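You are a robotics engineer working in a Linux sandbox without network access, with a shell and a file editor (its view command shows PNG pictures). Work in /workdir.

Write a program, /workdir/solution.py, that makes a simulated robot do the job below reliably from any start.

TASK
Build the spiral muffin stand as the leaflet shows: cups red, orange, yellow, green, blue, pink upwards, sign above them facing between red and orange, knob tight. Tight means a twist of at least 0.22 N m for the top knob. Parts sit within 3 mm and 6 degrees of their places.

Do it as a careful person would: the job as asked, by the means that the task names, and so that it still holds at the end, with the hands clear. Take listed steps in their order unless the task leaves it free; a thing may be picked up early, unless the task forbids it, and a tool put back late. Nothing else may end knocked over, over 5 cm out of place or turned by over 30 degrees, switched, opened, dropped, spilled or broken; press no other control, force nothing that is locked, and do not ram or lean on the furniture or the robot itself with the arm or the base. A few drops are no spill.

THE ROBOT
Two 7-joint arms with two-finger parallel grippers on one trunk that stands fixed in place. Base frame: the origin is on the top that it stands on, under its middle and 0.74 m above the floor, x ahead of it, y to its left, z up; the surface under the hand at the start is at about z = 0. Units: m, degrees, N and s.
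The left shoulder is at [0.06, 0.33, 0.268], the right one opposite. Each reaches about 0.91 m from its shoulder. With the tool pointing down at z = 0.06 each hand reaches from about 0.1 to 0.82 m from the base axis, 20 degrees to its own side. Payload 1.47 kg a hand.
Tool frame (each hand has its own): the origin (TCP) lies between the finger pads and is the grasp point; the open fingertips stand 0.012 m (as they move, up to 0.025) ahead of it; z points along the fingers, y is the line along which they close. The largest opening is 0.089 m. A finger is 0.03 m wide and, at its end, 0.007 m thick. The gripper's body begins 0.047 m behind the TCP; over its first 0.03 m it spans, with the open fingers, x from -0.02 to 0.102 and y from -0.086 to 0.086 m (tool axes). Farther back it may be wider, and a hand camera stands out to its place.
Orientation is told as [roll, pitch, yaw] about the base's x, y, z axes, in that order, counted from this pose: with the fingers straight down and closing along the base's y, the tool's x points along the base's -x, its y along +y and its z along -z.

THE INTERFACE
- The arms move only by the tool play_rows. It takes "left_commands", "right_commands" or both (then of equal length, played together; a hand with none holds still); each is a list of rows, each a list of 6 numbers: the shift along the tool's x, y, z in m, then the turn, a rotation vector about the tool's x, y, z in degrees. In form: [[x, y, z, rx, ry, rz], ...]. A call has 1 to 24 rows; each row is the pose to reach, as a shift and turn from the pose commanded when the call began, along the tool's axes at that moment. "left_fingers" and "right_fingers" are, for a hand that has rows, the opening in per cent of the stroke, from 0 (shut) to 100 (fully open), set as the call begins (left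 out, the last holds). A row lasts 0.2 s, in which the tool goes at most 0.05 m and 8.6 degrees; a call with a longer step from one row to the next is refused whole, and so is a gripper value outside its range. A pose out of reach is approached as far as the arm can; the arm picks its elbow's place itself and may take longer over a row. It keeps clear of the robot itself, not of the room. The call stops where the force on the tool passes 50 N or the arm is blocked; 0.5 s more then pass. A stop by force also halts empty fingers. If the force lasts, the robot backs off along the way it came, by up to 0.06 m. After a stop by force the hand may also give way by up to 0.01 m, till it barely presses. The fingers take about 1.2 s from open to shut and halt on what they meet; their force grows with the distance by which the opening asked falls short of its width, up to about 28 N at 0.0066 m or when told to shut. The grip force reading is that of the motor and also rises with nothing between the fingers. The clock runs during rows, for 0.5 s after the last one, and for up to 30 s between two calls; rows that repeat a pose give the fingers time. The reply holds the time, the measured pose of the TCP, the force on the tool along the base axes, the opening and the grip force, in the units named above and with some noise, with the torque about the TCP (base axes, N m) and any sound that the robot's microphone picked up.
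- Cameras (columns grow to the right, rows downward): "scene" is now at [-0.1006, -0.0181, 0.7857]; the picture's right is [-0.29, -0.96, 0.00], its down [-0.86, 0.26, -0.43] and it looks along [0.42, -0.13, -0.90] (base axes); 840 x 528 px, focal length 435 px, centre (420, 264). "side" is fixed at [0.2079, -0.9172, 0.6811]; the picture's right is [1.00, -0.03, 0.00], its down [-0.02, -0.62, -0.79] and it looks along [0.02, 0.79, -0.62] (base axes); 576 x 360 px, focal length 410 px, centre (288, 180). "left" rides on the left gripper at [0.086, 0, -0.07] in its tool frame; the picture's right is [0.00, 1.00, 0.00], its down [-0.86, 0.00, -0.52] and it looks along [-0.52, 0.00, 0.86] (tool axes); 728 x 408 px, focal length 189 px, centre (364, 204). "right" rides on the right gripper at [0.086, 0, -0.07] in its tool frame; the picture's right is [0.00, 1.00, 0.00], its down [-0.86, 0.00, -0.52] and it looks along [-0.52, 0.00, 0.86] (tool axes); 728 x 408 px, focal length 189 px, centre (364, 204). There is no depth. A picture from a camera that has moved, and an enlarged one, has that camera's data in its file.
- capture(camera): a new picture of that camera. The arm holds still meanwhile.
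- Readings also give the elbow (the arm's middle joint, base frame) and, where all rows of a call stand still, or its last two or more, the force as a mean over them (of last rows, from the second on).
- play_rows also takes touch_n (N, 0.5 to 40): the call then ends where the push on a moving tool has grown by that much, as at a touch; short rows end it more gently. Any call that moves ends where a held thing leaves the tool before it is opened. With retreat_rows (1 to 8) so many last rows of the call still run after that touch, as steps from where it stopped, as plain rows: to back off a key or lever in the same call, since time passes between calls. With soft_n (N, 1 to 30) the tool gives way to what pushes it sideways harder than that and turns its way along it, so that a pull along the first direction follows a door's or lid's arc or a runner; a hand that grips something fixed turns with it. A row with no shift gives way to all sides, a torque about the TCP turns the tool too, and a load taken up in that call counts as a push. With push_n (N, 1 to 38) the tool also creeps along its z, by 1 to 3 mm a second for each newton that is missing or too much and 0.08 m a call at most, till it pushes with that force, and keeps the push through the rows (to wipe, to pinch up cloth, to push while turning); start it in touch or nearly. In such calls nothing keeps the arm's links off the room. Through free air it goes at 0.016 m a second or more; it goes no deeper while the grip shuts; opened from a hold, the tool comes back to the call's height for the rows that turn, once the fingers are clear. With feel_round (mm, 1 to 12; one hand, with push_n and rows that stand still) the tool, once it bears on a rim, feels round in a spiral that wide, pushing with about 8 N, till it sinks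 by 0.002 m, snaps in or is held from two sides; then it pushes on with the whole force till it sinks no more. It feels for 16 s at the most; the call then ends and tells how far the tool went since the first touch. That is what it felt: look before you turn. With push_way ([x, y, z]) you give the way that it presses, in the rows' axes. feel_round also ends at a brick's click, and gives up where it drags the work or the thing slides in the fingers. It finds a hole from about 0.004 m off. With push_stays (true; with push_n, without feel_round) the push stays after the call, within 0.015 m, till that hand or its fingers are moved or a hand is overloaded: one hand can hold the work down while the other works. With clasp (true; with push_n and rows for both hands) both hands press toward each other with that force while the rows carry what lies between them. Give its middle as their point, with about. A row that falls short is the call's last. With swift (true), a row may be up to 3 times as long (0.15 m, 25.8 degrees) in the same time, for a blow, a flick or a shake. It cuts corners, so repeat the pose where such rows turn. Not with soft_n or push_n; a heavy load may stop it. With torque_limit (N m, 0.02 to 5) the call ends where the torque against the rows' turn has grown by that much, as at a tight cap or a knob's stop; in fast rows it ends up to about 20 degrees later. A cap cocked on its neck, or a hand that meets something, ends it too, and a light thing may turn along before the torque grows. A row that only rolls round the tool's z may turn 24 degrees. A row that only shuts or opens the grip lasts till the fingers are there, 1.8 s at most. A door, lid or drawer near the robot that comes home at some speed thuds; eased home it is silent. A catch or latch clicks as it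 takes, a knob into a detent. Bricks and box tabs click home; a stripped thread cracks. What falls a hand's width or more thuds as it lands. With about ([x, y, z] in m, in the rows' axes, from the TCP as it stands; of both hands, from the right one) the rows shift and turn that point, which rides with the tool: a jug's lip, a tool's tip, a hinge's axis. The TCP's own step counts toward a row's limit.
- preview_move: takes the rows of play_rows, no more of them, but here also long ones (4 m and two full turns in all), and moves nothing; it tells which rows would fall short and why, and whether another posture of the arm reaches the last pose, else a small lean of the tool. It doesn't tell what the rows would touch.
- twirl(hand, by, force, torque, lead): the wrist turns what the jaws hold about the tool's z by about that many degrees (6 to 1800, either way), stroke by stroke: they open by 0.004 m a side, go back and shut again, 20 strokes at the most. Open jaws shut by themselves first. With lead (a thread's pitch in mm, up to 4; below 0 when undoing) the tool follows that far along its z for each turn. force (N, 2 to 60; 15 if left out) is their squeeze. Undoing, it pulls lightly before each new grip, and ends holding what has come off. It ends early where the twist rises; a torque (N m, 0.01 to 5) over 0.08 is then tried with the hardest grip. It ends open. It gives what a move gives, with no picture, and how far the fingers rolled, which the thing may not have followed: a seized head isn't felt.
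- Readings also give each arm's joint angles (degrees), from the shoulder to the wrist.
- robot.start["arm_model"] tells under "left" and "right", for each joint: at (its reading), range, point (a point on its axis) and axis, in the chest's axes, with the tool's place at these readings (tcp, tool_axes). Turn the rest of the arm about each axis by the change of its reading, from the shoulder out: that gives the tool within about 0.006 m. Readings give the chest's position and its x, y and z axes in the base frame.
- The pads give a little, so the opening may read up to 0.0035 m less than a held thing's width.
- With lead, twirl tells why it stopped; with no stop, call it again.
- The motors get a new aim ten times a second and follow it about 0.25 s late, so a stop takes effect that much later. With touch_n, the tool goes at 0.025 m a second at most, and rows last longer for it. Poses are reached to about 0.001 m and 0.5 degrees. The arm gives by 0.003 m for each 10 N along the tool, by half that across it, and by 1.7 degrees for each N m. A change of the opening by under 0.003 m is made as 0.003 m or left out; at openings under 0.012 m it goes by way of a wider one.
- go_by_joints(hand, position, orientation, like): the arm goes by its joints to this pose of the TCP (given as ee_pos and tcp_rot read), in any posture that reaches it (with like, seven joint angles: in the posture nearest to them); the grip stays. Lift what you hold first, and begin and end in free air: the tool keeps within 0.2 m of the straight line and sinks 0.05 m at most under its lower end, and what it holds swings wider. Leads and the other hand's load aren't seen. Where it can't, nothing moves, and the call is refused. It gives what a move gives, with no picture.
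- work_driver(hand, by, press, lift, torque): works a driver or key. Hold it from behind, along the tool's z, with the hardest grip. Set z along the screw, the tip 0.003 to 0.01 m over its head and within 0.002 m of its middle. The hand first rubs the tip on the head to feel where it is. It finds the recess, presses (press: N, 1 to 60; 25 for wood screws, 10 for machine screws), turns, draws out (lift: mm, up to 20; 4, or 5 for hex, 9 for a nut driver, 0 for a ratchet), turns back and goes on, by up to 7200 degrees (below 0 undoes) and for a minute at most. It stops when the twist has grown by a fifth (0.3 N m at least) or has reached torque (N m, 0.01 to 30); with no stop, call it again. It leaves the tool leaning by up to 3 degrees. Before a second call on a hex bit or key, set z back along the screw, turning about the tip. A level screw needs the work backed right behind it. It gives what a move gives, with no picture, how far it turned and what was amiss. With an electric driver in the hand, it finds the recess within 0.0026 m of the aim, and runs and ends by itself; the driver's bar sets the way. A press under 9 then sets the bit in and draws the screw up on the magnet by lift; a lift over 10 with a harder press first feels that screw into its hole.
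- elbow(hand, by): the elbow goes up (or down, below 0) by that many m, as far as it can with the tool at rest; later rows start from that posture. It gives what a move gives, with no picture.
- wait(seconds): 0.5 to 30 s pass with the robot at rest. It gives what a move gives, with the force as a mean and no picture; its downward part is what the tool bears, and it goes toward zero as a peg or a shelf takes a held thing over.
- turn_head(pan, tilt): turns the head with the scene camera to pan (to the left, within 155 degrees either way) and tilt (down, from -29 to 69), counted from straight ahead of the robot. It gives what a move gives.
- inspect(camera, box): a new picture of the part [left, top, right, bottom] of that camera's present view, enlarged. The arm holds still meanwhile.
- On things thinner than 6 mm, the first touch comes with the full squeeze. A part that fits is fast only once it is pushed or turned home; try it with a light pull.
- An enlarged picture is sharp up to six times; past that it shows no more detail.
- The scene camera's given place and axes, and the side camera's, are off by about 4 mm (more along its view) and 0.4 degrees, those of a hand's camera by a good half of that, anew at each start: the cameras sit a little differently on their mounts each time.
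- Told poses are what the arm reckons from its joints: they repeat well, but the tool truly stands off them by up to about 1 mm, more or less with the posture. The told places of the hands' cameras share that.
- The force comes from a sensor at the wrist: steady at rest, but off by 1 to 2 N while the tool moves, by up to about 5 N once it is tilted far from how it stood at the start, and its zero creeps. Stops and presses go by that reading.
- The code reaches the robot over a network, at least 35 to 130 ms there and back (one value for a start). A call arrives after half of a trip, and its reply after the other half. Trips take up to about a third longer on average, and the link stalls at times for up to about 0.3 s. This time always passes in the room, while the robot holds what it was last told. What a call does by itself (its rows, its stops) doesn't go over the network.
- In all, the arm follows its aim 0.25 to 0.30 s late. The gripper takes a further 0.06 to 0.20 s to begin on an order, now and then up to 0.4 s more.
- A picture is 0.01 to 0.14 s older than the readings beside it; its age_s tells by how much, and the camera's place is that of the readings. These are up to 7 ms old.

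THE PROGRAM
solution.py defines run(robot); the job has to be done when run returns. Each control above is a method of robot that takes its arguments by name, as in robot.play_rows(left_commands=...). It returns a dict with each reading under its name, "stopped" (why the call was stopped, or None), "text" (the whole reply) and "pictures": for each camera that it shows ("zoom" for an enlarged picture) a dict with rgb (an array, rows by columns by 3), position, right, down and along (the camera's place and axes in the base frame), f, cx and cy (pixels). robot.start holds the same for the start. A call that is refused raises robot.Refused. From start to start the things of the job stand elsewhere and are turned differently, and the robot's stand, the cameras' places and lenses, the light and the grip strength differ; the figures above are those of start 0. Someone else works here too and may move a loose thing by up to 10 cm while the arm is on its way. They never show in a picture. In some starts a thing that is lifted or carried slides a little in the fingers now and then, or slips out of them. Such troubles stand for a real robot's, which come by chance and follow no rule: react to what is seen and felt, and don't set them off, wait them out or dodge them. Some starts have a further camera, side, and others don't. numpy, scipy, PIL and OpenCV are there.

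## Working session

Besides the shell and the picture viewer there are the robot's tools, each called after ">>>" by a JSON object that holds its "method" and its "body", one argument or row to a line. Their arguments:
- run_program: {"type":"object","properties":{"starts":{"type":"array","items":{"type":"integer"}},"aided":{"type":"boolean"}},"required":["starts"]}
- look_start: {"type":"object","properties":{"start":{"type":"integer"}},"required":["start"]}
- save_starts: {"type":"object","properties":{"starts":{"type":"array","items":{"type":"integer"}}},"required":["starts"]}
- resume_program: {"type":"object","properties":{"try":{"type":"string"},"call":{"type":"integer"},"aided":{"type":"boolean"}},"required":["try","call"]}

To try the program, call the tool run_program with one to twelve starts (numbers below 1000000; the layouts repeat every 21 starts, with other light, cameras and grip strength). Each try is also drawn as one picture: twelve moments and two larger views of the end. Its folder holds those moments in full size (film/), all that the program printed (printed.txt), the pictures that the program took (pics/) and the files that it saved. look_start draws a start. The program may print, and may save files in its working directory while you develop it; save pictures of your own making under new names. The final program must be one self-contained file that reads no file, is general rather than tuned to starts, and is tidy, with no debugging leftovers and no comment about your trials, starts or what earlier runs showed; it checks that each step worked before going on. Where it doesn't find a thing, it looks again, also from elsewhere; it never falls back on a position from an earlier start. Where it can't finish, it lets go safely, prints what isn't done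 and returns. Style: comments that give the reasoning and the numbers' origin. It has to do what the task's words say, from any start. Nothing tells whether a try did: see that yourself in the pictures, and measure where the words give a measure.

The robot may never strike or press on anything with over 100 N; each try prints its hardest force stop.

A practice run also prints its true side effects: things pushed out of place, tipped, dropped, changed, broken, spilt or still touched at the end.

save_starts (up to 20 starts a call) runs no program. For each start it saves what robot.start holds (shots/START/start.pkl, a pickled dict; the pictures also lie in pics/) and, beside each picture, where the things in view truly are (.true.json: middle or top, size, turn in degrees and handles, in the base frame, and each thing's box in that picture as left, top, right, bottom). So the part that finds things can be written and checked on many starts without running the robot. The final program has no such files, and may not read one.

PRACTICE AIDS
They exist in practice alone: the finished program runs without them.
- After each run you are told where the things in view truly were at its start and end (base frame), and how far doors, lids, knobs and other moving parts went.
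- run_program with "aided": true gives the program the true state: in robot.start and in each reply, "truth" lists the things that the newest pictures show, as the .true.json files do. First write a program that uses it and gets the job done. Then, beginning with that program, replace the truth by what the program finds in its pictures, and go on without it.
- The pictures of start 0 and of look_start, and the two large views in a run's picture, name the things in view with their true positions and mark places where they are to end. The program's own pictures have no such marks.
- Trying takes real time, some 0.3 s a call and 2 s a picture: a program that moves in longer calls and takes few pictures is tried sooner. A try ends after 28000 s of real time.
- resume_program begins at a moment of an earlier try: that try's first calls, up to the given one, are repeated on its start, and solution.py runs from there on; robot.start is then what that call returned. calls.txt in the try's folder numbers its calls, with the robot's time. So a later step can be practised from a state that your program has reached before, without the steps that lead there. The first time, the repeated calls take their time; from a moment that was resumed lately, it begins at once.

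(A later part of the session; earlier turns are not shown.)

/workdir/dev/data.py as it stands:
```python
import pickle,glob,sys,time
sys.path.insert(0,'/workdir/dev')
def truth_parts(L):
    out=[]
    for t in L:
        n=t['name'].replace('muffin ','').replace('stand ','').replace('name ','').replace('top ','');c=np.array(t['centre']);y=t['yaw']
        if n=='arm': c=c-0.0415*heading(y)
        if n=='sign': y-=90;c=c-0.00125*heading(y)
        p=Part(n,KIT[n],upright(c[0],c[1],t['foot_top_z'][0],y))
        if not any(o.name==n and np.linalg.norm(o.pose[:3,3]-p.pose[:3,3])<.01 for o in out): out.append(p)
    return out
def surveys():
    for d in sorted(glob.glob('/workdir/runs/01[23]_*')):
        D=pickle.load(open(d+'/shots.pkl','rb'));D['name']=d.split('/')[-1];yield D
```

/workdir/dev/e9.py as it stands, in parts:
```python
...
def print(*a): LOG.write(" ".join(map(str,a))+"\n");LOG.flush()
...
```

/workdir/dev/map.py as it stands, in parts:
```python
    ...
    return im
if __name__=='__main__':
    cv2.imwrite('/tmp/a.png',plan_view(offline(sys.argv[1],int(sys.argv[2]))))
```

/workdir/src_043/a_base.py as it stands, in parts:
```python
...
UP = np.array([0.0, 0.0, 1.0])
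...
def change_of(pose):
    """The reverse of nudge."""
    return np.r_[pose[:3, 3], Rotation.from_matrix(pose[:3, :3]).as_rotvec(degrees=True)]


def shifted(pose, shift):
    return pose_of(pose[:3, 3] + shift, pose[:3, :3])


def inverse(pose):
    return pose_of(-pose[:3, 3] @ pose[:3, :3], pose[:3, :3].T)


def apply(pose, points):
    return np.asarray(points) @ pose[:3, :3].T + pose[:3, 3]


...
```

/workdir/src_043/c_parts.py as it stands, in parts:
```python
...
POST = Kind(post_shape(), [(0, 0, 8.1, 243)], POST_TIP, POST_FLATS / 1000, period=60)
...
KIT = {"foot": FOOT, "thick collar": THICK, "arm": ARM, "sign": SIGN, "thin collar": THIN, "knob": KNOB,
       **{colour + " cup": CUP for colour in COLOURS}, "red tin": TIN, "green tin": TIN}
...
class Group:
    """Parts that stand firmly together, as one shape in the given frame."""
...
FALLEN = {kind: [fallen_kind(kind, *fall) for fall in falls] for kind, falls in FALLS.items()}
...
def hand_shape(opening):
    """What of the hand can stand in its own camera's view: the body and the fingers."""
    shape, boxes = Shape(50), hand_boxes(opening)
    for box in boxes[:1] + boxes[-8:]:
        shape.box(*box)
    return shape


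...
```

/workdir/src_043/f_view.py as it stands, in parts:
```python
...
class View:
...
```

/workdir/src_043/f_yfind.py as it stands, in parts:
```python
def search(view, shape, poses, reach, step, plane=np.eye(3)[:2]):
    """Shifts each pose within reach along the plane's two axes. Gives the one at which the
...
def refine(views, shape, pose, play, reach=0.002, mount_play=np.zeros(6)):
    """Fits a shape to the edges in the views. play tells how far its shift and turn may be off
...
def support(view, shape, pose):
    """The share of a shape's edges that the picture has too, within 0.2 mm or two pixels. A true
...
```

```bash
cd /workdir && cat src/a_base.py src/b_shape.py src/c_parts.py
```

```text
"""Builds the spiral muffin stand of the leaflet.

Each part has an edge model, which is fitted to the hand cameras' pictures: from above to find it,
from close by to grip it, and in one picture with the post or peg to line it up. A planner picks the
hand, the grip and the arm's way, since the robot keeps clear of itself but not of the room. One
hand works at a time and feels each part down to its seat, which is then checked by sight. After any
trouble the hands are freed, the table is surveyed anew and the step is tried again.
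"""
import contextlib
import copy
import functools
import itertools
from dataclasses import dataclass

import cv2
import numpy as np
from scipy import ndimage
from scipy.spatial import ConvexHull
from scipy.spatial.transform import Rotation

# ---------------------------------------------------------------------------------------------
# Poses: 4 x 4 matrices in metres; angles are degrees unless a name or docstring says otherwise.
# ---------------------------------------------------------------------------------------------
HANDS = ("left", "right")
OTHER = {"left": "right", "right": "left"}
TOOL_DOWN = np.diag([-1.0, 1.0, -1.0])  # the tool's axes at roll = pitch = yaw = 0
UP = np.array([0.0, 0.0, 1.0])


def pose_of(position=(0, 0, 0), axes=np.eye(3)):
    pose = np.eye(4)
    pose[:3, :3], pose[:3, 3] = axes, position
    return pose


def turn(axis, angle):
    return Rotation.from_euler(axis, angle, degrees=True).as_matrix()


def upright(x, y, z, yaw):
    return pose_of((x, y, z), turn("z", yaw))


def nudge(change):
    """The pose for a shift (first three numbers) and a rotation vector (last three)."""
    return pose_of(change[:3], Rotation.from_rotvec(change[3:6], degrees=True).as_matrix())


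def change_of(pose):
    """The reverse of nudge."""
    return np.r_[pose[:3, 3], Rotation.from_matrix(pose[:3, :3]).as_rotvec(degrees=True)]


def shifted(pose, shift):
    return pose_of(pose[:3, 3] + shift, pose[:3, :3])


def inverse(pose):
    return pose_of(-pose[:3, 3] @ pose[:3, :3], pose[:3, :3].T)


def apply(pose, points):
    return np.asarray(points) @ pose[:3, :3].T + pose[:3, 3]


def yaw_of(pose):
    return np.degrees(np.arctan2(pose[1, 0] - pose[0, 1], pose[0, 0] + pose[1, 1]))


def lean_of(pose):
    return np.degrees(np.arccos(np.clip(pose[2, 2], -1, 1)))


def wrap(angle, period=360.0):
    return (angle + period / 2) % period - period / 2


def heading(angle):
    angle = np.radians(angle)
    return np.stack([np.cos(angle), np.sin(angle), np.zeros_like(angle)], -1)


def unit(vectors):
    return vectors / np.maximum(np.linalg.norm(vectors, axis=-1, keepdims=True), 1e-12)


def distance(a, b):
    """How far two poses are shifted and turned against each other."""
    return np.linalg.norm(change_of(inverse(a) @ b).reshape(2, 3), axis=1)


def alike(a, b, within):
    """Whether poses differ by less than this in place, and in their axes at 0.1 m from it."""
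    return np.abs((a - b) * (0.1, 0.1, 0.1, 1)).max((-2, -1)) < within


def apart(a, b):
    """The level distance between two poses."""
    return np.linalg.norm(a[:2, 3] - b[:2, 3])


# ---------------------------------------------------------------------------------------------
# Shapes: the edges that a camera can see of a thing, and the convex solids that hide them.
# ---------------------------------------------------------------------------------------------
class Shape:
    """A thing in its own frame, built from convex solids. Sizes are given in millimetres."""

    def __init__(self, spacing=1.5):
        self.spacing = spacing
        self.points, self.tangents = np.empty((0, 3)), np.empty((0, 3))
        self.planes, self.firsts = np.empty((0, 4)), []  # all solids' faces, and each solid's first
        self.cones, self.rounded = [], np.empty(0, bool)

    def _add_edge(self, points, tangents, rounded=False):
        self.points = np.r_[self.points, points / 1000]
        self.rounded = np.r_[self.rounded, np.full(len(points), rounded)]
        self.tangents = np.r_[self.tangents, unit(tangents)]

    def _add_solid(self, corners):
        planes = np.unique(ConvexHull(corners / 1000).equations.round(7), axis=0)
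        planes[:, 3] += 0.00012  # a little smaller, so that a solid does not hide its own edges
        self.firsts.append(len(self.planes))
        self.planes = np.r_[self.planes, planes]

    def line(self, a, b):
        count = int(np.linalg.norm(b - a) / self.spacing)
        share = (np.arange(count)[:, None] + 0.5) / max(count, 1)
        self._add_edge(a + share * (b - a), np.tile(b - a, (count, 1)))
        return self

    def outline(self, corners):
        for a, b in zip(corners, np.roll(corners, 1, 0)):
            self.line(a, b)
        return self

    def circle(self, radius, z, x=0.0, rounded=False):
        angles = np.linspace(0, 360, int(2 * np.pi * radius / self.spacing), endpoint=False)
        self._add_edge(heading(angles) * radius + (x, 0, z), heading(angles + 90), rounded)
        return self

    def turned(self, profile, x=0.0, dome=np.inf):
        """A convex solid of revolution from its (radius, height) corners, lowest first. Corners
        higher than dome are rounded: they show only as part of the outline."""
        ring = heading(np.arange(0, 360, 15.0))
        self._add_solid(np.concatenate([ring * radius + (x, 0, z) for radius, z in profile]))
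        for radius, z in profile:
            self.circle(radius, z, x, z > dome)
        self.cones += [np.r_[x, low, high] / 1000 for low, high in zip(profile, profile[1:])]
        return self

    def prism(self, low, high):
        self._add_solid(np.r_[low, high])
        for a, b in zip(low, high):
            self.line(a, b)
        return self.outline(low).outline(high)

    def box(self, xs, ys, zs):
        plan = [(xs[0], ys[0]), (xs[1], ys[0]), (xs[1], ys[1]), (xs[0], ys[1])]
        return self.prism(*(np.c_[plan, np.full(4, float(z))] for z in zs))

    def hides(self, points, eye):
        """Which points lie behind or inside this thing, seen from the eye (own frame)."""
        start = self.planes[:, :3] @ points.T + self.planes[:, 3:]
        slope = (self.planes @ np.r_[eye, 1])[:, None] - start
        crossing = -start / np.where(np.abs(slope) < 1e-12, 1e-12, slope)
        enters = np.maximum.reduceat(np.where(slope < 0, crossing, 0), self.firsts)
        leaves = np.minimum.reduceat(np.where(slope >= 0, crossing, 1), self.firsts)
        return (enters.clip(0) < leaves.clip(None, 1)).any(0)

    def edges(self, eye):
        """Points and directions of the edges and round flanks that the eye sees (own frame)."""
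        soft, shown = self.points[self.rounded], ~self.rounded
        if len(soft):
            shown[self.rounded] = ~self.hides(soft + 0.005 * unit(soft - eye), eye)
        points, tangents = [self.points[shown]], [self.tangents[shown]]
        for x, r0, z0, r1, z1 in self.cones:
            count = int(1000 * np.hypot(r1 - r0, z1 - z0) / self.spacing)
            reach = max(np.hypot(eye[0] - x, eye[1]), 1e-9)
            # The sight line grazes a cone where its radius, carried on to the eye's height,
            # is the eye's distance from the axis times the cosine of the angle between them.
            cosine = (r0 + (r1 - r0) * (eye[2] - z0) / (z1 - z0)) / reach
            for side in (-1, 1) if count and abs(cosine) < 1 else ():
                out = heading(np.degrees(np.arctan2(eye[1], eye[0] - x) + side * np.arccos(cosine)))
                a, b = out * r0 + (x, 0, z0), out * r1 + (x, 0, z1)
                points.append(a + (np.arange(count)[:, None] + 0.5) / count * (b - a))
                tangents.append(np.tile(unit(b - a), (count, 1)))
        points, tangents = np.concatenate(points), np.concatenate(tangents)
        seen = ~self.hides(points, eye)
        return points[seen], tangents[seen]


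def hexagon(across_flats, z, yaw=0.0):
    """Corners of a hexagon with a flat facing along yaw."""
    return heading(np.arange(30, 390, 60.0) + yaw) * across_flats / np.sqrt(3) + (0, 0, z)


# ---------------------------------------------------------------------------------------------
# The kit. Sizes were measured in enlarged pictures of the parts and between the fingers. A
# part's frame lies in the middle of its underside, with x along an arm or out of the sign's face.
# ---------------------------------------------------------------------------------------------
POST_FLATS, HOLE_FLATS = 14.0, 14.4  # mm across the flats: 0.2 mm and 3 degrees of play
POST_SHOULDER, POST_TIP = 0.223, 0.243  # where the full hexagon ends, and the stud on top of it
FOOT_TOP = 0.022
PEG_OUT, PEG_SEAT = 0.085, 0.0065  # a cup's place on its arm
COLOURS = ("red", "orange", "yellow", "green", "blue", "pink")


@dataclass(eq=False)
class Kind:
    shape: Shape
    bulk: list  # upright cylinders that enclose it: x, y, radius, height in mm
    height: float  # of the piece that the fingers hold
    width: float = 0.0  # between the fingers
    floor: float = 0.002  # the fingers stay this far over its underside
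    period: float = 0.0  # the turn after which it looks the same; 0 if it is round
    middle: float = 0.0  # x of the middle between the fingers
    fallen: "Part" = None  # for a kind that has fallen over: the upright kind, as it lies in this frame
    tipped: np.ndarray = None  # and this frame's pose on the table from which it drops back


def ring_shape(radius, height, chamfer, hole_yaw=0.0):
    """A collar or hub. Its lower chamfer lies in its own shadow, and is left out."""
    profile = [(radius, chamfer), (radius, height - chamfer), (radius - chamfer, height)]
    return Shape().turned(profile).outline(hexagon(HOLE_FLATS, height, hole_yaw))


def post_shape():
    shape = Shape().prism(hexagon(POST_FLATS, 22), hexagon(POST_FLATS, 223))
    shape.prism(hexagon(POST_FLATS, 223), hexagon(8.8, 229.3))
    return shape.turned([(4, 229.3), (4, 240), (3, 243)])


POST = Kind(post_shape(), [(0, 0, 8.1, 243)], POST_TIP, POST_FLATS / 1000, period=60)
FOOT = Kind(Shape(6).turned([(82, 0), (82, 13)]),
            [(0, 0, 82, 15), (0, 0, 65, 19), (0, 0, 40, 22)], FOOT_TOP)
THICK = Kind(ring_shape(17.85, 18, 0.9), [(0, 0, 18, 18)], 0.018, 0.036, period=60)
THIN = Kind(ring_shape(14.9, 8, 1), [(0, 0, 15, 8)], 0.008, 0.030, period=60)
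ARM = Kind(ring_shape(14.85, 26, 1).box((12, 75), (-7.2, 7.2), (0.7, 6.6))
           .turned([(12.8, 0.2), (12.8, 7)], 85).turned([(3.9, 7), (3.9, 14.7), (2.8, 16.3)], 85),
           [(0, 0, 15, 26), (85, 0, 13, 7), (85, 0, 4, 16)] + [(x, 0, 9, 6) for x in range(20, 75, 12)],
           0.026, 0.030, floor=0.009, period=360)  # held above its bar, so from any side
ARM_END = Kind(ARM.shape, ARM.bulk, 0.007, 0.026, floor=0.0015, period=360, middle=PEG_OUT)  # held by its disc
SIGN = Kind(ring_shape(14.8, 26, 1, 30).box((14.1, 17.6), (-37.3, 37.3), (0.5, 25.3)),
            [(0, 0, 15, 26)] + [(16, y, 5, 26) for y in range(-36, 37, 12)],
            0.026, 0.0325, floor=0.009, period=360, middle=0.00125)
CUP = Kind(Shape().turned([(13, 0), (13, 10)]).turned([(25.3, 10.9), (28.9, 28)]).circle(27.3, 28),
           [(0, 0, 29, 28)], 0.028, 0.0575, floor=0.010)
KNOB = Kind(Shape().turned([(10.8, 0), (10.8, 17.3)])
            .turned([(16.8, 17.3), (17.2, 27), (15.7, 29.7), (12, 32.3), (7, 32.9)], dome=26),
            [(0, 0, 17, 33)], 0.0275, 0.034, floor=0.007)
TIN = Kind(Shape(6).turned([(99, 0), (99, 86)]), [(0, 0, 103, 92), (0, 0, 16, 115)], 0.086)
KIT = {"foot": FOOT, "thick collar": THICK, "arm": ARM, "sign": SIGN, "thin collar": THIN, "knob": KNOB,
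       **{colour + " cup": CUP for colour in COLOURS}, "red tin": TIN, "green tin": TIN}


@dataclass(eq=False)
class Part:
    name: str
    kind: Kind
    pose: np.ndarray
    rivals: tuple = ()  # other ways in which it might be lying there, as seen from afar

    def solids(self):
        """Its bulk as the planner's solids (see gap_to)."""
        bulk = np.array(self.kind.bulk) / 1000
        middles = apply(self.pose, bulk * (1, 1, 0, 0.5) @ np.eye(4)[:, [0, 1, 3]])
        radius, half, cosine, sine = bulk[:, 2], bulk[:, 3] / 2, abs(self.pose[2, 2]), np.hypot(*self.pose[:2, 2])
        spread = np.minimum(radius + half * sine, np.hypot(radius, half))
        return np.c_[middles, spread, half * cosine + radius * sine, 0 * half]


class Group:
    """Parts that stand firmly together, as one shape in the given frame."""

    def __init__(self, parts, frame):
        self.members = [(part.kind.shape, inverse(frame) @ part.pose) for part in parts]
        self.points = np.concatenate([apply(pose, shape.points) for shape, pose in self.members])

    def hides(self, points, eye):
        return np.any([shape.hides(apply(inverse(pose), points), apply(inverse(pose), eye))
                       for shape, pose in self.members], 0)

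    def edges(self, eye):
        found = []
        for shape, pose in self.members:
            points, tangents = shape.edges(apply(inverse(pose), eye))
            edges = np.c_[apply(pose, points), tangents @ pose[:3, :3].T]
            for other, place in self.members:
                if place is not pose:
                    edges = edges[~other.hides(apply(inverse(place), edges[:, :3]), apply(inverse(place), eye))]
            found.append(edges)
        return np.hsplit(np.concatenate(found), 2)


def fallen_kind(kind, lean, roll, spin=0.0):
    """A kind as it lies after a fall: spun about its own axis, then leaning by lean about y. Held
    along y, rolled back by roll and let go on the table, it drops upright or onto its side."""
    def grounded(shape, pose):
        return shifted(pose, -apply(pose, shape.points)[:, 2].min() * UP)

    axes = turn("y", -lean) @ turn("z", spin)
    part = Part("", kind, grounded(kind.shape, pose_of(-axes[:, 2] * kind.height / 2, axes)))
    shape, bulk = Group([part], np.eye(4)), [(x, y, r, z + half) for x, y, z, r, half, _ in 1000 * part.solids()]
    return Kind(shape, bulk, shape.points[:, 2].max(), kind.width, period=0 if lean == 180 else 360,
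                fallen=part, tipped=grounded(shape, pose_of(axes=turn("y", roll))))


# The ways in which each kind can lie, from its shape. The wrist allows a roll of 100 degrees at
# most, so what lies upside down comes upright by way of its side.
FALLS = {ARM: [(90, 60, 91.3), (90, 60, -91.3), (188, 85)], CUP: [(80, 55), (180, 100)],
         KNOB: [(90, 80), (70, 60), (180, 90)], THICK: [(90, 55)], THIN: [(90, 55)]}
FALLEN = {kind: [fallen_kind(kind, *fall) for fall in falls] for kind, falls in FALLS.items()}


# ---------------------------------------------------------------------------------------------
# The gripper, in its tool frame, from the robot's data and from side views.
# ---------------------------------------------------------------------------------------------
STROKE = 0.0887
PAD_HALF = 0.016
TILTS = (-62, 38)  # the hand leans so far over the table: any further, and its block or its camera would touch


def tip_ahead(opening):
    """How far the fingertips stand ahead of the TCP: they swing on 55 mm links as they shut."""
    return np.sqrt(0.055 ** 2 - (0.0355 - (STROKE - opening) / 2) ** 2) - 0.030


@functools.cache
def hand_boxes(opening):
    """The hand as boxes (x, y and z ranges in mm): body, block, camera, strut, plug, flange, fingers."""
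    boxes = [((-20, 29), (-50, 50), (-80, -48)), ((-37, 37), (-50, 50), (-152, -80)),
             ((-56, -32), (-16, 16), (-120, -83)), ((72, 108), (-13, 13), (-100, -66)),
             ((37, 80), (-8, 8), (-130, -95)), ((-15, 15), (-55, 55), (-175, -152)),
             ((-38, 38), (-38, 38), (-240, -152))]
    pad, tip = 500 * opening, 1000 * tip_ahead(opening)
    for thick, back, front in ((7, 9, 0), (14, 36, 9), (34, 60, 36), (44, 110, 60)):
        for side in (-1, 1):
            boxes.append(((-16, 16), sorted((side * pad, side * (pad + thick))), (tip - back, tip - front)))
    return boxes


@functools.cache
def hand_shape(opening):
    """What of the hand can stand in its own camera's view: the body and the fingers."""
    shape, boxes = Shape(50), hand_boxes(opening)
    for box in boxes[:1] + boxes[-8:]:
        shape.box(*box)
    return shape


@functools.cache
def hand_balls(opening):
    """The hand as balls (x, y, z, radius) that fill its boxes and bulge a little towards the edges."""
    balls = []
    for box in np.array(hand_boxes(opening)):
        radius = np.diff(box).min() / 2
        steps = [np.linspace(low + radius, high - radius, int(np.ceil((high - low) / radius / 1.4 - 0.5)))
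                 for low, high in box]
        balls += [(*centre, radius + min(0.2 * radius, 3)) for centre in itertools.product(*steps)]
    return np.array(balls) / 1000


def tool_axes(azimuth, tilt):
    """The fingers lean by tilt towards azimuth, with the camera behind them."""
    return turn("z", azimuth) @ turn("y", -tilt) @ TOOL_DOWN


def grasp_of(kind, azimuth, tilt):
    """The tool's pose in a part's frame. The part's top meets the pads' middle line, as deep as
    its floor allows; where that is less than 4 mm, it lies nearer to the pads' lower corner."""
    axes = tool_axes(azimuth, tilt)
    sine, cosine = np.sin(np.radians(tilt)), np.cos(np.radians(tilt))
    depth = (kind.height - kind.floor - PAD_HALF * abs(sine)) / cosine
    aside = (0.004 - depth) * cosine / sine if depth < 0.004 else 0.0
    held = (aside, 0, tip_ahead(kind.width) - max(depth, 0.004))
    return pose_of((kind.middle, 0, kind.height) - axes @ held, axes)


@functools.cache
def fallen_grasp_of(kind, azimuth, tilt):
    """The same for a fallen kind, or None. The pads cover as much as they can of its upper part, yet
    stay 2 mm off the table, also once it is rolled, and 2.5 mm off an arm's bar on their way down."""
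    axes, points, own = tool_axes(azimuth, tilt), kind.shape.points, kind.fallen.kind
    band = apply(kind.fallen.pose, np.outer(np.linspace(max(own.floor, own.height - 0.014), own.height, 8), UP))
    offsets = np.mgrid[-18:19, :1, :20].reshape(3, -1).T / 1000
    tips = band.mean(0) + offsets @ axes.T

    def depths(points):
        local = (points - tips[:, None]) @ axes
        return np.minimum(PAD_HALF - np.abs(local[..., 0]), -local[..., 2])

    corners = tips[:, None] + PAD_HALF * np.outer((-1, 1), axes[:, 0])
    clear = np.minimum(corners[..., 2], apply(kind.tipped, corners)[..., 2]).min(1) > 0.002
    beside = points[np.abs(np.abs(points[:, 1]) - kind.width / 2 - 0.012) < 0.01]
    for below in np.arange(0, 0.03, 0.003):
        clear &= (depths(beside - below * UP) < -0.0025).all(1)
    cover = clear * depths(band).clip(0, 0.005).mean(1) - 0.01 * np.linalg.norm(offsets, axis=1)
    return pose_of(tips[cover.argmax()] - tip_ahead(kind.width) * axes[:, 2], axes) if cover.max() > 0.0018 else None
```

```bash
cd /workdir && python - <<'E'
import pickle,glob,cv2,numpy as np
L=[]
for f in sorted(glob.glob('runs/043_start198/fit*.pkl')):
    d=pickle.load(open(f,'rb'))
    if 'green cup' in d['tag'] and ('line up' in d['tag'] or 'seat' in d['tag']): print(f,d['tag'],len(d['views'])); L.append((f,len(d['views'])))
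E
cat dev/grid.py; cat src/f_view.py
```

```text
runs/043_start198/fit094.pkl line up green cup 2
runs/043_start198/fit105.pkl line up green cup 2
runs/043_start198/fit106.pkl seat green cup 1
runs/043_start198/fit120.pkl seat green cup 1
exec(open('/workdir/dev/map.py').read().split("if __name__")[0])
import time
run,call,name=sys.argv[1],int(sys.argv[2]),sys.argv[3]
J=offline(run,call);J.room.parts=[p for p in J.room.parts if p.name!=name or p in J.stand];base=list(J.room.parts);im=plan_view(J);rng=np.random.default_rng(0);n=[0,0,0];t=time.time()
for x in np.arange(0.0,0.66,0.03):
    for y in np.arange(-0.45,0.7,0.03):
        p=Part(name,KIT[name],upright(x,y,0,rng.uniform(0,360)));S=p.solids();J.room.parts=base
        low=np.r_[J.room.solids(),J.room.trunk]
        if (gap_to(S[:,None,:3],low).min(1)-S[:,3]).min()<0 or J.room.clutter_gap(S[:,:3],S[:,3])<-0.005: continue
        if min(np.hypot(x-.06,abs(y)-.33),1)<.08: continue
        J.room.parts=base+[p];best=np.inf;back=0
        for sh in (None,p):
            J.choose_rests(sh);F=J.fetchings(p,STEEP)
            if F: f=min(F,key=lambda f:f.costs.min());best,back=f.costs.min(),f.back;break
        k=2 if np.isinf(best) else 1 if back else 0;n[k]+=1
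        cv2.circle(im,(int(550-(y-0.1)*800),int(650-x*800)),6 if k else 2+2*int(best>4),[(0,160,0),(0,200,255),(0,0,255)][k],-1)
cv2.imwrite(sys.argv[4],im);print(n,time.time()-t)


# ---------------------------------------------------------------------------------------------
# Pictures. Colours count as logarithms (lightness, red over green, yellow over blue) and against
# the table's wood, so that neither a camera's brightness nor its cast matters.
# ---------------------------------------------------------------------------------------------
MIX = np.float32([[1 / 3, 1 / 3, 1 / 3], [1, -1, 0], [0.5, 0.5, -1]])
TINTS = [  # medians of each material, some also under glare; brass counts as yellow
    ("wood", 0, 0, 0), ("cream", 0.55, -0.18, -0.29), ("grey", 0, -0.26, -0.39), ("black", -0.65, -0.27, -0.38),
    ("yellow", -0.1, 0.01, 0.55), ("yellow", -0.6, 0.17, 0.6), ("orange", -0.3, 0.36, 0.62),
    ("red", -0.2, 0.58, 0.04), ("red", 0, 0.36, -0.08), ("pink", 0.1, 0.28, -0.32),
    ("green", -0.3, -0.62, -0.15), ("green", 0, -0.47, -0.22), ("blue", 0, -0.45, -0.85)]
TINT_WEIGHTS = np.float32([0.35, 1.6, 1.0])  # shade changes lightness most, and red over green least


def sample(image, pixels):
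    """The image at a two-dimensional array of pixel positions."""
    return cv2.remap(image, pixels.astype(np.float32), None, cv2.INTER_LINEAR, borderMode=cv2.BORDER_REPLICATE)


class View:
    def __init__(self, picture, camera, mount=np.zeros(6), wood=None):
        self.camera, self.rgb = camera, picture["rgb"]
        self.smooth = cv2.GaussianBlur(self.rgb.astype(np.float32) + 10, (0, 0), 1.2)
        self.colours = cv2.transform(np.log(self.smooth), MIX)
        self.size = np.array(self.rgb.shape[1::-1])
        self.f, self.centre = picture["f"], np.array([picture["cx"], picture["cy"]]) - 0.5
        axes = np.c_[picture["right"], picture["down"], picture["along"]]
        self.told = pose_of(picture["position"], Rotation.from_matrix(axes).as_matrix())
        self.pose = self.told @ nudge(mount)
        self.blockers, self.balls = [], np.empty((0, 6))  # shapes with their poses; the robot's links
        self.tool, self.fields, self.sightings = None, {}, {}
        self.wood = self.find_wood() if wood is None else wood

    def from_tool(self):
        """A hand's view in its tool's frame, in which the fingers and their load stand still."""
        own = copy.copy(self)
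        own.pose, own.balls = inverse(self.tool) @ self.pose, self.balls[:0]
        own.blockers = [(shape, inverse(self.tool) @ pose) for shape, pose in self.blockers]
        return own

    def pixels(self, local):
        return self.centre + self.f * local[..., :2] / np.maximum(local[..., 2:], 1e-4)

    def project(self, points):
        return self.pixels(apply(inverse(self.pose), points))

    def scale(self, point):
        """Pixels to a metre at that point."""
        return self.f / max(apply(inverse(self.pose), point)[2], 0.02)

    def sees(self, points, blockers=()):
        pixels, eye = self.project(points), self.pose[:3, 3]
        seen = ((pixels > 3) & (pixels < self.size - 4)).all(1)
        for shape, pose in [*self.blockers, *blockers]:
            seen[seen] = ~shape.hides(apply(inverse(pose), points[seen]), apply(inverse(pose), eye))
        if len(self.balls):
            sight, centres = points[seen] - eye, self.balls[:, :3] - eye
            along, length = unit(sight) @ centres.T, np.linalg.norm(sight, axis=1, keepdims=True)
            crossed = (centres ** 2).sum(1) - along ** 2 < self.balls[:, 5] ** 2
            seen[seen] = ~(crossed & (along > 0) & (along < length)).any(1)
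        return seen

    def edges(self, shape, pose):
        """The shape's edge points in view (own frame), their pixels, and the edges' normals there."""
        points, tangents = shape.edges(apply(inverse(pose), self.pose[:3, 3]))
        seen = self.sees(apply(pose, points))
        points, tangents = points[seen], tangents[seen]
        pixels = self.project(apply(pose, points))
        along = unit(self.project(apply(pose, points + 1e-4 * tangents)) - pixels)
        return points, pixels, along[:, ::-1] * (-1, 1)

    def match(self, pixels, normals, reach):
        """Along each normal, within reach: the offset to the likeliest edge, and its steepness."""
        steps = np.arange(-reach - 2, reach + 3.0)
        across, aside = pixels[:, None] + steps[:, None] * normals[:, None], (normals[:, ::-1] * (2, -2))[:, None]
        profile = sum(sample(self.smooth, across + side * aside) for side in (-1, 0, 1))
        profile = profile / profile.mean(1, keepdims=True) @ MIX.T  # a logarithm would draw edges to their dark side
        slope = np.linalg.norm(profile[:, 2:] - profile[:, :-2], axis=2) / 2
        before, here, after, steps = slope[:, :-2], slope[:, 1:-1], slope[:, 2:], steps[2:-2]
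        worth = np.sqrt(here * (here >= before) * (here > after)) * np.exp(-0.7 * (steps / reach) ** 2)
        best = np.arange(len(worth)), worth.argmax(1)
        top = 0.5 * (before - after)[best] / np.minimum((before - 2 * here + after)[best], -1e-9)
        return steps[best[1]] + top.clip(-0.5, 0.5), here[best] * (worth[best] > 0)

    def field(self, shrink):
        """The picture's edges at a smaller size: for each pixel the cosine and sine of twice their
        direction, fading for slopes under 0.04 a pixel, which the wood's grain stays below."""
        if shrink not in self.fields:
            small = cv2.GaussianBlur(self.colours, (0, 0), 0.8 * shrink - 0.7)[::shrink, ::shrink]
            down, right = np.gradient(small, axis=(0, 1))
            twice = np.dstack([(right ** 2 - down ** 2).sum(2), 2 * (right * down).sum(2)])
            self.fields[shrink] = twice / ((right ** 2 + down ** 2).sum(2, keepdims=True) + 0.04 ** 2)
        return self.fields[shrink]

    def find_wood(self):
        """The colour of the table's middle, from what is brownish there."""
        grid = np.mgrid[0.1:0.5:0.01, -0.6:0.6:0.01, 0:1].reshape(3, -1).T
        colours = sample(self.colours, self.project(grid[self.sees(grid)])[None])[0]
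        return np.median(colours[(np.abs(colours[:, 1:] - (0.21, 0.42)) < (0.14, 0.25)).all(1)], 0)

    def tints(self):
        """Each pixel's material. The wood's sheen and shade are followed across the picture."""
        known = np.float32([tint[1:] for tint in TINTS])
        colours = self.colours - self.wood
        for _ in range(2):
            bare = np.exp(-(((colours * TINT_WEIGHTS)[::8, ::8] / 0.14) ** 2).sum(2, keepdims=True))
            drift = cv2.GaussianBlur(np.dstack([colours[::8, ::8] * bare, bare]), (0, 0), 5)
            colours = colours - cv2.resize(drift[..., :3] / (drift[..., 3:] + 0.03), tuple(self.size))
        nearest = (colours @ (known * TINT_WEIGHTS ** 2).T - ((known * TINT_WEIGHTS) ** 2).sum(1) / 2).argmax(2)
        return nearest.astype(np.uint8)

    def painted(self, paints, points):
        """For each point: 1 where the picture shows one of these materials."""
        table = np.float32([tint[0] in paints for tint in TINTS])
        pixels = self.project(points).round().astype(int)
        inside = ((pixels >= 0) & (pixels < self.size)).all(-1)
        columns, rows = np.moveaxis(pixels.clip(0, self.size - 1), -1, 0)
        return table[self.tints[rows, columns]] * inside

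    def shows(self, part):
        """The share of the part that is in view."""
        return self.sees(apply(part.pose, part.kind.shape.points[::5])).mean()
```

```bash
cd /workdir && python - <<'E'
import cv2,numpy as np
ims=[cv2.imread(f'runs/043_start198/fit{n:03d}.jpg') for n in (93,94,105,106)]
print([i.shape for i in ims])
ims=[cv2.resize(i,(800,int(800*i.shape[0]/i.shape[1]))) for i in ims]
h=max(i.shape[0] for i in ims)
ims=[np.pad(i,((0,h-i.shape[0]),(0,0),(0,0))) for i in ims]
cv2.imwrite('/tmp/a.png',np.vstack([np.hstack(ims[:2]),np.hstack(ims[2:])]))
E
```

```text
[(408, 728, 3), (408, 728, 3), (408, 728, 3), (408, 728, 3)]
```

View /tmp/a.png

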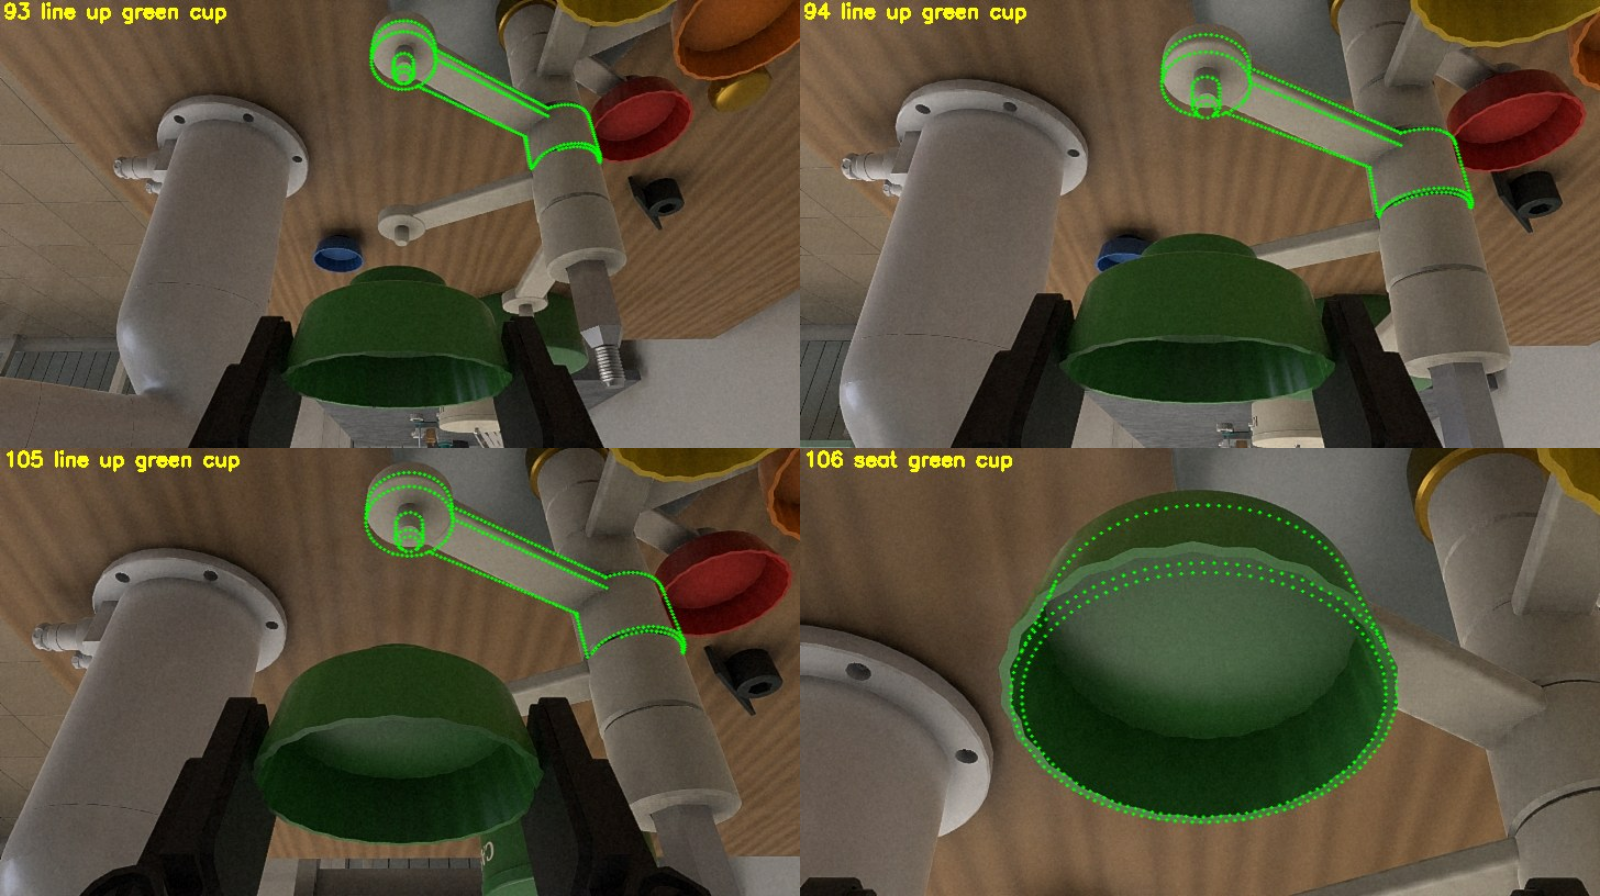

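```bash
cd /workdir && cat src/f_yfind.py | sed -n 1,120p; cat dev/fits.py; cat dev/off.py
```

```text
def search(view, shape, poses, reach, step, plane=np.eye(3)[:2]):
    """Shifts each pose within reach along the plane's two axes. Gives the one at which the
    shape's edges lie best on the picture's, after its score, which runs up to 1."""
    shrink = int(max(1, round(view.scale(poses[0][:3, 3]) * step / 1.5)))
    field = view.field(shrink)
    steps = np.linspace(-reach, reach, 2 * int(reach / step) + 1)
    shifts = np.array(list(itertools.product(steps, steps)))
    shifts = np.unique(shifts[np.hypot(*shifts.T) < reach + step] @ plane, axis=0)
    best = 0.0, poses[0]
    for pose in poses:
        points, _, normals = view.edges(shape, pose)
        if len(points) >= 20:
            keep = np.linspace(0, len(points) - 1, min(len(points), 200)).astype(int)
            (cos, sin), pixels = normals[keep].T, view.project(apply(pose, points[keep]) + shifts[:, None])
            scores = (sample(field, pixels / shrink) * np.c_[cos ** 2 - sin ** 2, 2 * cos * sin]).sum(2).mean(1)
            best = max(best, (scores.max(), shifted(pose, shifts[scores.argmax()])), key=lambda pair: pair[0])
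    return best


def refine(views, shape, pose, play, reach=0.002, mount_play=np.zeros(6)):
    """Fits a shape to the edges in the views. play tells how far its shift and turn may be off
    (0 keeps one as it is), mount_play the same for the camera's mount. Gives the pose and the
    change of the mount."""
    play, change = np.r_[play, mount_play], np.zeros(12)
    free = np.flatnonzero(play)

    def relative(view, change):
        return inverse(view.pose @ nudge(change[6:])) @ pose @ nudge(change[:6])

    for narrowing in (1, 1, 0.6, 0.35, 0.2, 0.1, 0.1):
        normal, pull = np.eye(len(free)), -change[free] / play[free]
        for view in views:
            points, pixels, normals = view.edges(shape, view.pose @ relative(view, change))
            if not len(points):
                continue
            window = max(3, int(narrowing * reach * view.scale(apply(pose, points.mean(0)))))
            offsets, slopes = view.match(pixels, normals, window)
            moved = [view.pixels(apply(relative(view, change + 0.01 * step), points)) for step in np.diag(play)[free]]
            rates = 100 * ((np.array(moved) - pixels) * normals).sum(2).T
            # Faint and far-off edges count little. Neighbours along an edge err together, so
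            # each counts as good to 3 pixels only.
            weights = slopes ** 2 / (slopes ** 2 + 0.03 ** 2) / (1 + (offsets / (0.35 * window)) ** 2) / 3 ** 2
            normal += rates.T @ (weights[:, None] * rates)
            pull += rates.T @ (weights * offsets)
        change[free] += play[free] * np.linalg.solve(normal, pull)
    return pose @ nudge(change[:6]), change[6:]


def support(view, shape, pose):
    """The share of a shape's edges that the picture has too, within 0.2 mm or two pixels. A true
    fit gets 0.5 to 1; bare wood gives about 0.15."""
    points, pixels, normals = view.edges(shape, pose)
    if len(points) < 10:
        return 0.0
    window = max(3, int(0.0003 * view.scale(apply(pose, points.mean(0)))))
    offsets, slopes = view.match(pixels, normals, window)
    return np.mean((slopes > 0.015) & (np.abs(offsets) < 0.6 * window))


def fit_held(view, shape, frame, kind):
    """Fits a load in the tool's frame; frame is where it was gripped, with z upwards. Between the
    pads it can slide, and an arm's weight can swing it far round. Gives the score and the pose. A
    freer fit always scores a little higher, so it has to win by a margin."""
    play, plane = np.array([0.004, 0.001, 0.004, 1, 5, 3 * bool(kind.period)]), frame[:3, :3:2].T
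    swings = range(-32, 33, 2) if kind in (ARM, ARM_END) else (0,)
    pivots = [frame @ pose_of(axes=turn("y", angle)) for angle in swings]
    tries = [(frame, play * (0.12, 0.5, 0.12, 0.1, 0.06, 0.1), 0.0), (frame, play, 0.06),
             (search(view, shape, pivots, 0.012, 0.0006, plane)[1], play, 0.1)]
    poses = [(refine([view], shape, start, freedom)[0], margin) for start, freedom, margin in tries]
    return max(((support(view, shape, pose) - margin, pose) for pose, margin in poses), key=lambda fit: fit[0])


def on_table(kind, shift, angle):
    """The play of a thing that stands flat."""
    return np.array([shift, shift, 0, 0, 0, angle if kind.period else 0])


def fit_lying(view, part, reach):
    """Fits a part on the table in a close view; gives the score and the pose. Its height is left a
    little free: a hand may stand 1.5 mm off its told height, which a slanting view makes into 3 mm."""
    kind = part.kind
    turns = np.arange(-30, 30, 4) if kind.period == 60 and reach > 0.005 else (-4, 0, 4) if kind.period else (0,)
    pose = search(view, kind.shape, [part.pose @ upright(0, 0, 0, angle) for angle in turns], reach, 0.001)[1]
    pose = refine([view], kind.shape, pose, on_table(kind, 0.003, 5) + (0, 0, 0.001, 0, 0, 0))[0]
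    return support(view, kind.shape, pose), pose


def paints_of(name):
    """The materials that a thing shows. Glare makes dark things look paler, and brass mirrors the red tin."""
    special = {"foot": ("grey", "cream", "black"), "arm": ("cream",), "sign": ("black", "grey")}
    return special.get(name, (name.split()[0],) if name.split()[0] in COLOURS else ("yellow", "orange", "red"))


RING = heading(np.arange(0, 360, 30.0))


@functools.cache
def probes_of(kind):
    """Points on a kind's top, or inside a fallen one, and points on the table 9 mm outside it."""
    tops = np.concatenate([RING * 0.7 * r + (x, y, h) for x, y, r, h in kind.bulk]) / 1000
    tops = tops[kind.shape.hides(tops * (1, 1, 0), 10 * UP)]  # the bulk is wider than a thin plate
    if kind.fallen:
        tops = apply(kind.fallen.pose, probes_of(kind.fallen.kind)[0] * (1, 1, 0.6))
    margin = np.concatenate([RING * (r + 9) + (x, y, 0) for x, y, r, _ in kind.bulk]) / 1000
    return tops, margin[gap_to(margin[:, None], Part("", kind, np.eye(4)).solids()).min(1) > 0.007]


def likeness(view, part):
    """How well a view bears out a part on the table: its edges lie on the picture's, it has its
    colour, and bare table lies round it. True parts score 0.6 to 0.95."""
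    kind, pose, (tops, margin) = part.kind, part.pose, probes_of(part.kind)
    margin = apply(pose, margin[~kind.shape.hides(margin, apply(inverse(pose), view.pose[:3, 3]))])
    bare = view.painted(["wood"], margin[view.sees(margin)])
    coloured = view.painted(paints_of(part.name), apply(pose, tops))
    shares = coloured.mean(), bare.sum() / (len(bare) + 1), view.shows(part)
    score = search(view, kind.shape, [pose], 0, 0.0015)[0] * np.prod(np.minimum(1, np.divide(shares, (0.6, 0.65, 0.8))))
    if kind in (THICK, THIN, KNOB, ARM):
        # A hole, a third darker than its rim or more, tells a collar from the knob and a hub from a peg.
import sys,glob,cv2,numpy as np
d=sys.argv[1];d=d if '/' in d else sorted(glob.glob(f'/workdir/runs/{d}*'))[-1]
F=sorted(glob.glob(d+'/fit*.jpg'))
if len(sys.argv)>2: F=[f for f in F if int(f[-7:-4]) in eval(sys.argv[2])]
c=2 if len(F)<=4 else 3 if len(F)<=12 else 4 if len(F)<=24 else 6
w=min(728,1820//c);h=w*408//728
ims=[cv2.resize(cv2.imread(f),(w,h),interpolation=cv2.INTER_AREA) for f in F]
while len(ims)%c: ims.append(ims[0]*0)
cv2.imwrite('/tmp/a.png',np.vstack([np.hstack(ims[i:i+c]) for i in range(0,len(ims),c)]))
exec(open('/workdir/dev/load.py').read())
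def trace(*a): pass
def offline(run,call,cls=None):
    folder='/workdir/runs/'+run;D=pickle.load(open(folder+'/state%03d.pkl'%call,'rb'));J=(cls or Job)(FakeRobot(pickle.load(open(folder+'/start.pkl','rb'))));K={**KIT,'post':POST}
    J.rig.state.update(D['state']);J.rig.mounts=D['mounts'];J.room.rests=D['rests'];J.calibrated=D['calibrated'];J.room.set_clutter(D['heights'])
    J.room.parts=[Part(d[0],K[d[0]] if len(d)<4 or d[3]<0 else FALLEN[K[d[0]]][d[3]],d[1]) for d in D['parts']];J.stand=[p for i,p in sorted((d[2],p) for d,p in zip(D['parts'],J.room.parts) if d[2]>=0)];J.todo=J.todo[len(J.stand)-2:]
    return J
def show(p): return '%s %s cost %.1f part (%.0f %.0f y%.0f) -> (%.0f %.0f %.0f y%.0f l%.0f) tool z %s'%(p.part.name,p.hand,p.cost,*p.part.pose[:2,3]*1000,yaw_of(p.part.pose),*p.target[:3,3]*1000,yaw_of(p.target),lean_of(p.target),p.grasp[:3,2].round(2))
```

```bash
cd /workdir && cat dev/load.py; ls dev; cat > dev/peg2.py <<'E'
exec(open('/workdir/dev/load.py').read())
import glob
def views_of(d):
    V=[]
    for v in d['views']:
        w=View.__new__(View); pic=dict(rgb=cv2.imdecode(v['rgb'],1),f=v['f'],cx=v['centre'][0]+.5,cy=v['centre'][1]+.5,right=v['told'][:3,0],down=v['told'][:3,1],along=v['told'][:3,2],position=v['told'][:3,3])
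        w=View(pic,v['camera'],wood=v['wood']); w.pose=v['pose']; w.balls=v['balls']
        w.blockers=[(shape_of(n),p) for n,p in v['blockers']]; V.append(w)
    return V
def shape_of(n):
    if isinstance(n,str): return {**KIT,'post':POST}[n].shape
    if n[0]=='fallen': return FALLEN[KIT[n[1]]][n[2]].shape
    return hand_shape(round(n[1][0],3)) if n[1] else hand_shape(0.057)
def group_of(d):
    g=Group.__new__(Group); g.members=[(shape_of(n),p) for n,p in d['members']]; g.points=np.concatenate([apply(p,s.points) for s,p in g.members]); return g
if __name__=='__main__':
  for f in sys.argv[1:]:
    d=pickle.load(open(f,'rb')); V=views_of(d); S=group_of(d); P=d['pose']
    print(f,[round(support(v,S,P),2) for v in V])
    for dz in (-0.003,-0.0015,0,0.0015,0.003):
      for i,v in enumerate(V):
        sc,p=search(v,S,[shifted(P,dz*UP)],0.008,0.0007)
        q=refine(V,S,p,np.array([0.003,0.003,0.001,0,0,0.5]))[0]
        print(dz,i,round(sc,2),(1000*change_of(inverse(P)@p)[:3]).round(1),(change_of(inverse(P)@q)*[1e3,1e3,1e3,1,1,1]).round(2),[round(support(v,S,q),2) for v in V])
E
python dev/peg2.py runs/043_start198/fit094.pkl runs/043_start198/fit105.pkl
```

```text
import glob as _g
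for _f in sorted(_g.glob('/workdir/src/*.py')): exec(compile(open(_f).read(),_f,'exec'))
exec(open('/workdir/dev/data.py').read())
def draw(view,shape,pose,im=None,col=(0,255,0),k=1):
    im=cv2.resize(view.rgb[...,::-1],None,fx=k,fy=k,interpolation=cv2.INTER_CUBIC) if im is None else im
    for u in (view.edges(shape,pose)[1]+.5)*k-.5: cv2.circle(im,(int(round(u[0]*4)),int(round(u[1]*4))),3,col,-1,cv2.LINE_AA,2)
    return im
def tile(ims,c,w=None,out='/tmp/a.png'):
    w=w or ims[0].shape[1];h=int(w*ims[0].shape[0]/ims[0].shape[1]);ims=[cv2.resize(i,(w,h),interpolation=cv2.INTER_AREA) for i in ims]
    while len(ims)%c: ims.append(ims[0]*0)
    cv2.imwrite(out,np.vstack([np.hstack(ims[i:i+c]) for i in range(0,len(ims),c)]))
class FakeRobot:
    def __init__(s,start): s.start=start
def replay(D):
    """views of a recorded survey, with the robot as blocker"""
    rig=Rig(FakeRobot(D['start']));room=Room(rig);V=[]
    for s in D['shots']:
        rig.state.update(s['state']);v=View(s['pic'],s['cam'],wood=rig.lenses[s['cam']].wood);v.tag=s['tag']
        v.balls=np.concatenate([room.trunk]+[b for h in HANDS for b in room.body(h,rig.joints(h))[:1 if h==s['cam'] else 2]])
        v.balls=v.balls[np.linalg.norm(v.balls[:,:3]-v.pose[:3,3],axis=1)>v.balls[:,5]+0.03]
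        if s['cam'] in HANDS: v.blockers=[(hand_shape(rig.opening(s['cam'])),rig.tool(s['cam']))]
        V.append(v)
    return rig,room,V
def load_fit(path):
    D=pickle.load(open(path,'rb'));V=[];K={**KIT,'post':POST}
    sh=lambda n:K[n].shape if isinstance(n,str) else FALLEN[K[n[1]]][n[2]].shape if n[0]=='fallen' else hand_shape(float(n[1][0]))
    for d in D['views']:
        t=d['told'];v=View(dict(rgb=cv2.imdecode(d['rgb'],1),f=d['f'],cx=d['centre'][0]+.5,cy=d['centre'][1]+.5,position=t[:3,3],right=t[:3,0],down=t[:3,1],along=t[:3,2]),d['camera'],wood=d['wood'])
        v.pose=d['pose'];v.balls=d['balls'];v.blockers=[(sh(n),p) for n,p in d['blockers']];V.append(v)
    G=Group.__new__(Group);G.members=[(sh(n),p) for n,p in D['members']]
    D.update(views=V,shape=G);return D
a2.py
a3.py
a4.py
c1.py
c2.py
c3.py
c4.py
caps.py
cmp.py
data.py
dims.py
dims2.py
dims_head.py
dims_tail.py
e1.py
e2.py
e3.py
e4.py
e5.py
e6.py
e7.py
e8.py
e9.py
ed.py
fits.py
grid.py
h1.py
h10.py
h11.py
h12.py
h13.py
h14.py
h15.py
h16.py
h2.py
h3.py
h4.py
h5.py
h6.py
h7.py
h8.py
h9.py
held.py
hooks.py
kin0.py
kin1.py
lay.py
lib0.py
load.py
map.py
mk.sh
off.py
ov.py
ov2.py
ov3.py
p1.py
p2.py
p3.py
peg.py
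r1.py
rect.py
rep.sh
s1.py
s2.py
sg.py
showshots.py
sv.py
t1.py
t10.py
t11.py
t2.py
t3.py
t4.py
t5.py
t6.py
t7.py
t8.py
t9.py
tags.py
vis0.py
x1.py
x2.py
runs/043_start198/fit094.pkl [np.float64(0.54), np.float64(0.36)]
-0.003 0 0.43 [-0.7  1.3 -3. ] [ 1.27 -2.64 -0.58  0.    0.   -1.99] [np.float64(0.86), np.float64(0.87)]
-0.003 1 0.33 [ 1.3  0.7 -3. ] [ 1.38 -2.8  -0.49  0.    0.   -2.06] [np.float64(0.86), np.float64(0.87)]
-0.0015 0 0.42 [ 1.  -0.3 -1.5] [ 1.5  -3.04 -0.2   0.    0.   -2.17] [np.float64(0.87), np.float64(0.89)]
-0.0015 1 0.33 [ 2.  -0.5 -1.5] [ 1.5  -3.03 -0.21  0.    0.   -2.15] [np.float64(0.87), np.float64(0.89)]
0 0 0.42 [0. 0. 0.] [ 0.05 -0.53 -0.61  0.    0.   -0.71] [np.float64(0.49), np.float64(0.47)]
0 1 0.32 [ 3.4 -1.4  0. ] [ 1.95 -3.1   0.11  0.    0.   -1.97] [np.float64(0.84), np.float64(0.85)]
0.0015 0 0.38 [ 4.4 -1.7  1.5] [ 3.4  -3.36  1.12  0.    0.   -1.49] [np.float64(0.7), np.float64(0.69)]
0.0015 1 0.3 [ 2.2 -3.8  1.5] [ 2.03 -4.13  1.61  0.    0.   -1.6 ] [np.float64(0.76), np.float64(0.73)]
0.003 0 0.38 [ 5.1 -2.9  3. ] [ 3.81 -3.75  1.55  0.    0.   -1.56] [np.float64(0.68), np.float64(0.69)]
0.003 1 0.29 [ 2.9 -5.   3. ] [ 2.28 -4.6   2.47  0.    0.   -1.23] [np.float64(0.69), np.float64(0.68)]
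runs/043_start198/fit105.pkl [np.float64(0.53), np.float64(0.4)]
-0.003 0 0.42 [-0.1  1.6 -3. ] [-0.21  0.86 -2.95  0.    0.   -0.57] [np.float64(0.52), np.float64(0.49)]
-0.003 1 0.33 [-0.1  1.6 -3. ] [-0.21  0.86 -2.95  0.    0.   -0.57] [np.float64(0.52), np.float64(0.49)]
-0.0015 0 0.42 [-0.7  1.3 -1.5] [-0.55  1.06 -2.16  0.    0.   -0.54] [np.float64(0.54), np.float64(0.44)]
-0.0015 1 0.33 [ 2.3  0.5 -1.5] [ 1.81 -1.85 -0.78  0.    0.   -1.69] [np.float64(0.79), np.float64(0.67)]
0 0 0.4 [0.6 0.4 0. ] [ 0.05  0.22 -0.87  0.    0.   -0.75] [np.float64(0.54), np.float64(0.41)]
0 1 0.31 [ 3.6 -0.4  0. ] [ 2.82 -2.25  0.36  0.    0.   -1.51] [np.float64(0.72), np.float64(0.63)]
0.0015 0 0.37 [1.6 0.1 1.5] [ 1.05  0.59  0.54  0.    0.   -0.26] [np.float64(0.51), np.float64(0.36)]
0.0015 1 0.3 [ 6.  -1.6  1.5] [ 4.38 -2.92  1.79  0.    0.   -1.29] [np.float64(0.67), np.float64(0.56)]
0.003 0 0.36 [ 5.3 -1.9  3. ] [ 4.61 -2.94  2.3   0.    0.   -1.17] [np.float64(0.66), np.float64(0.52)]
0.003 1 0.3 [ 6.7 -2.8  3. ] [ 4.89 -3.5   2.53  0.    0.   -1.44] [np.float64(0.69), np.float64(0.58)]
```

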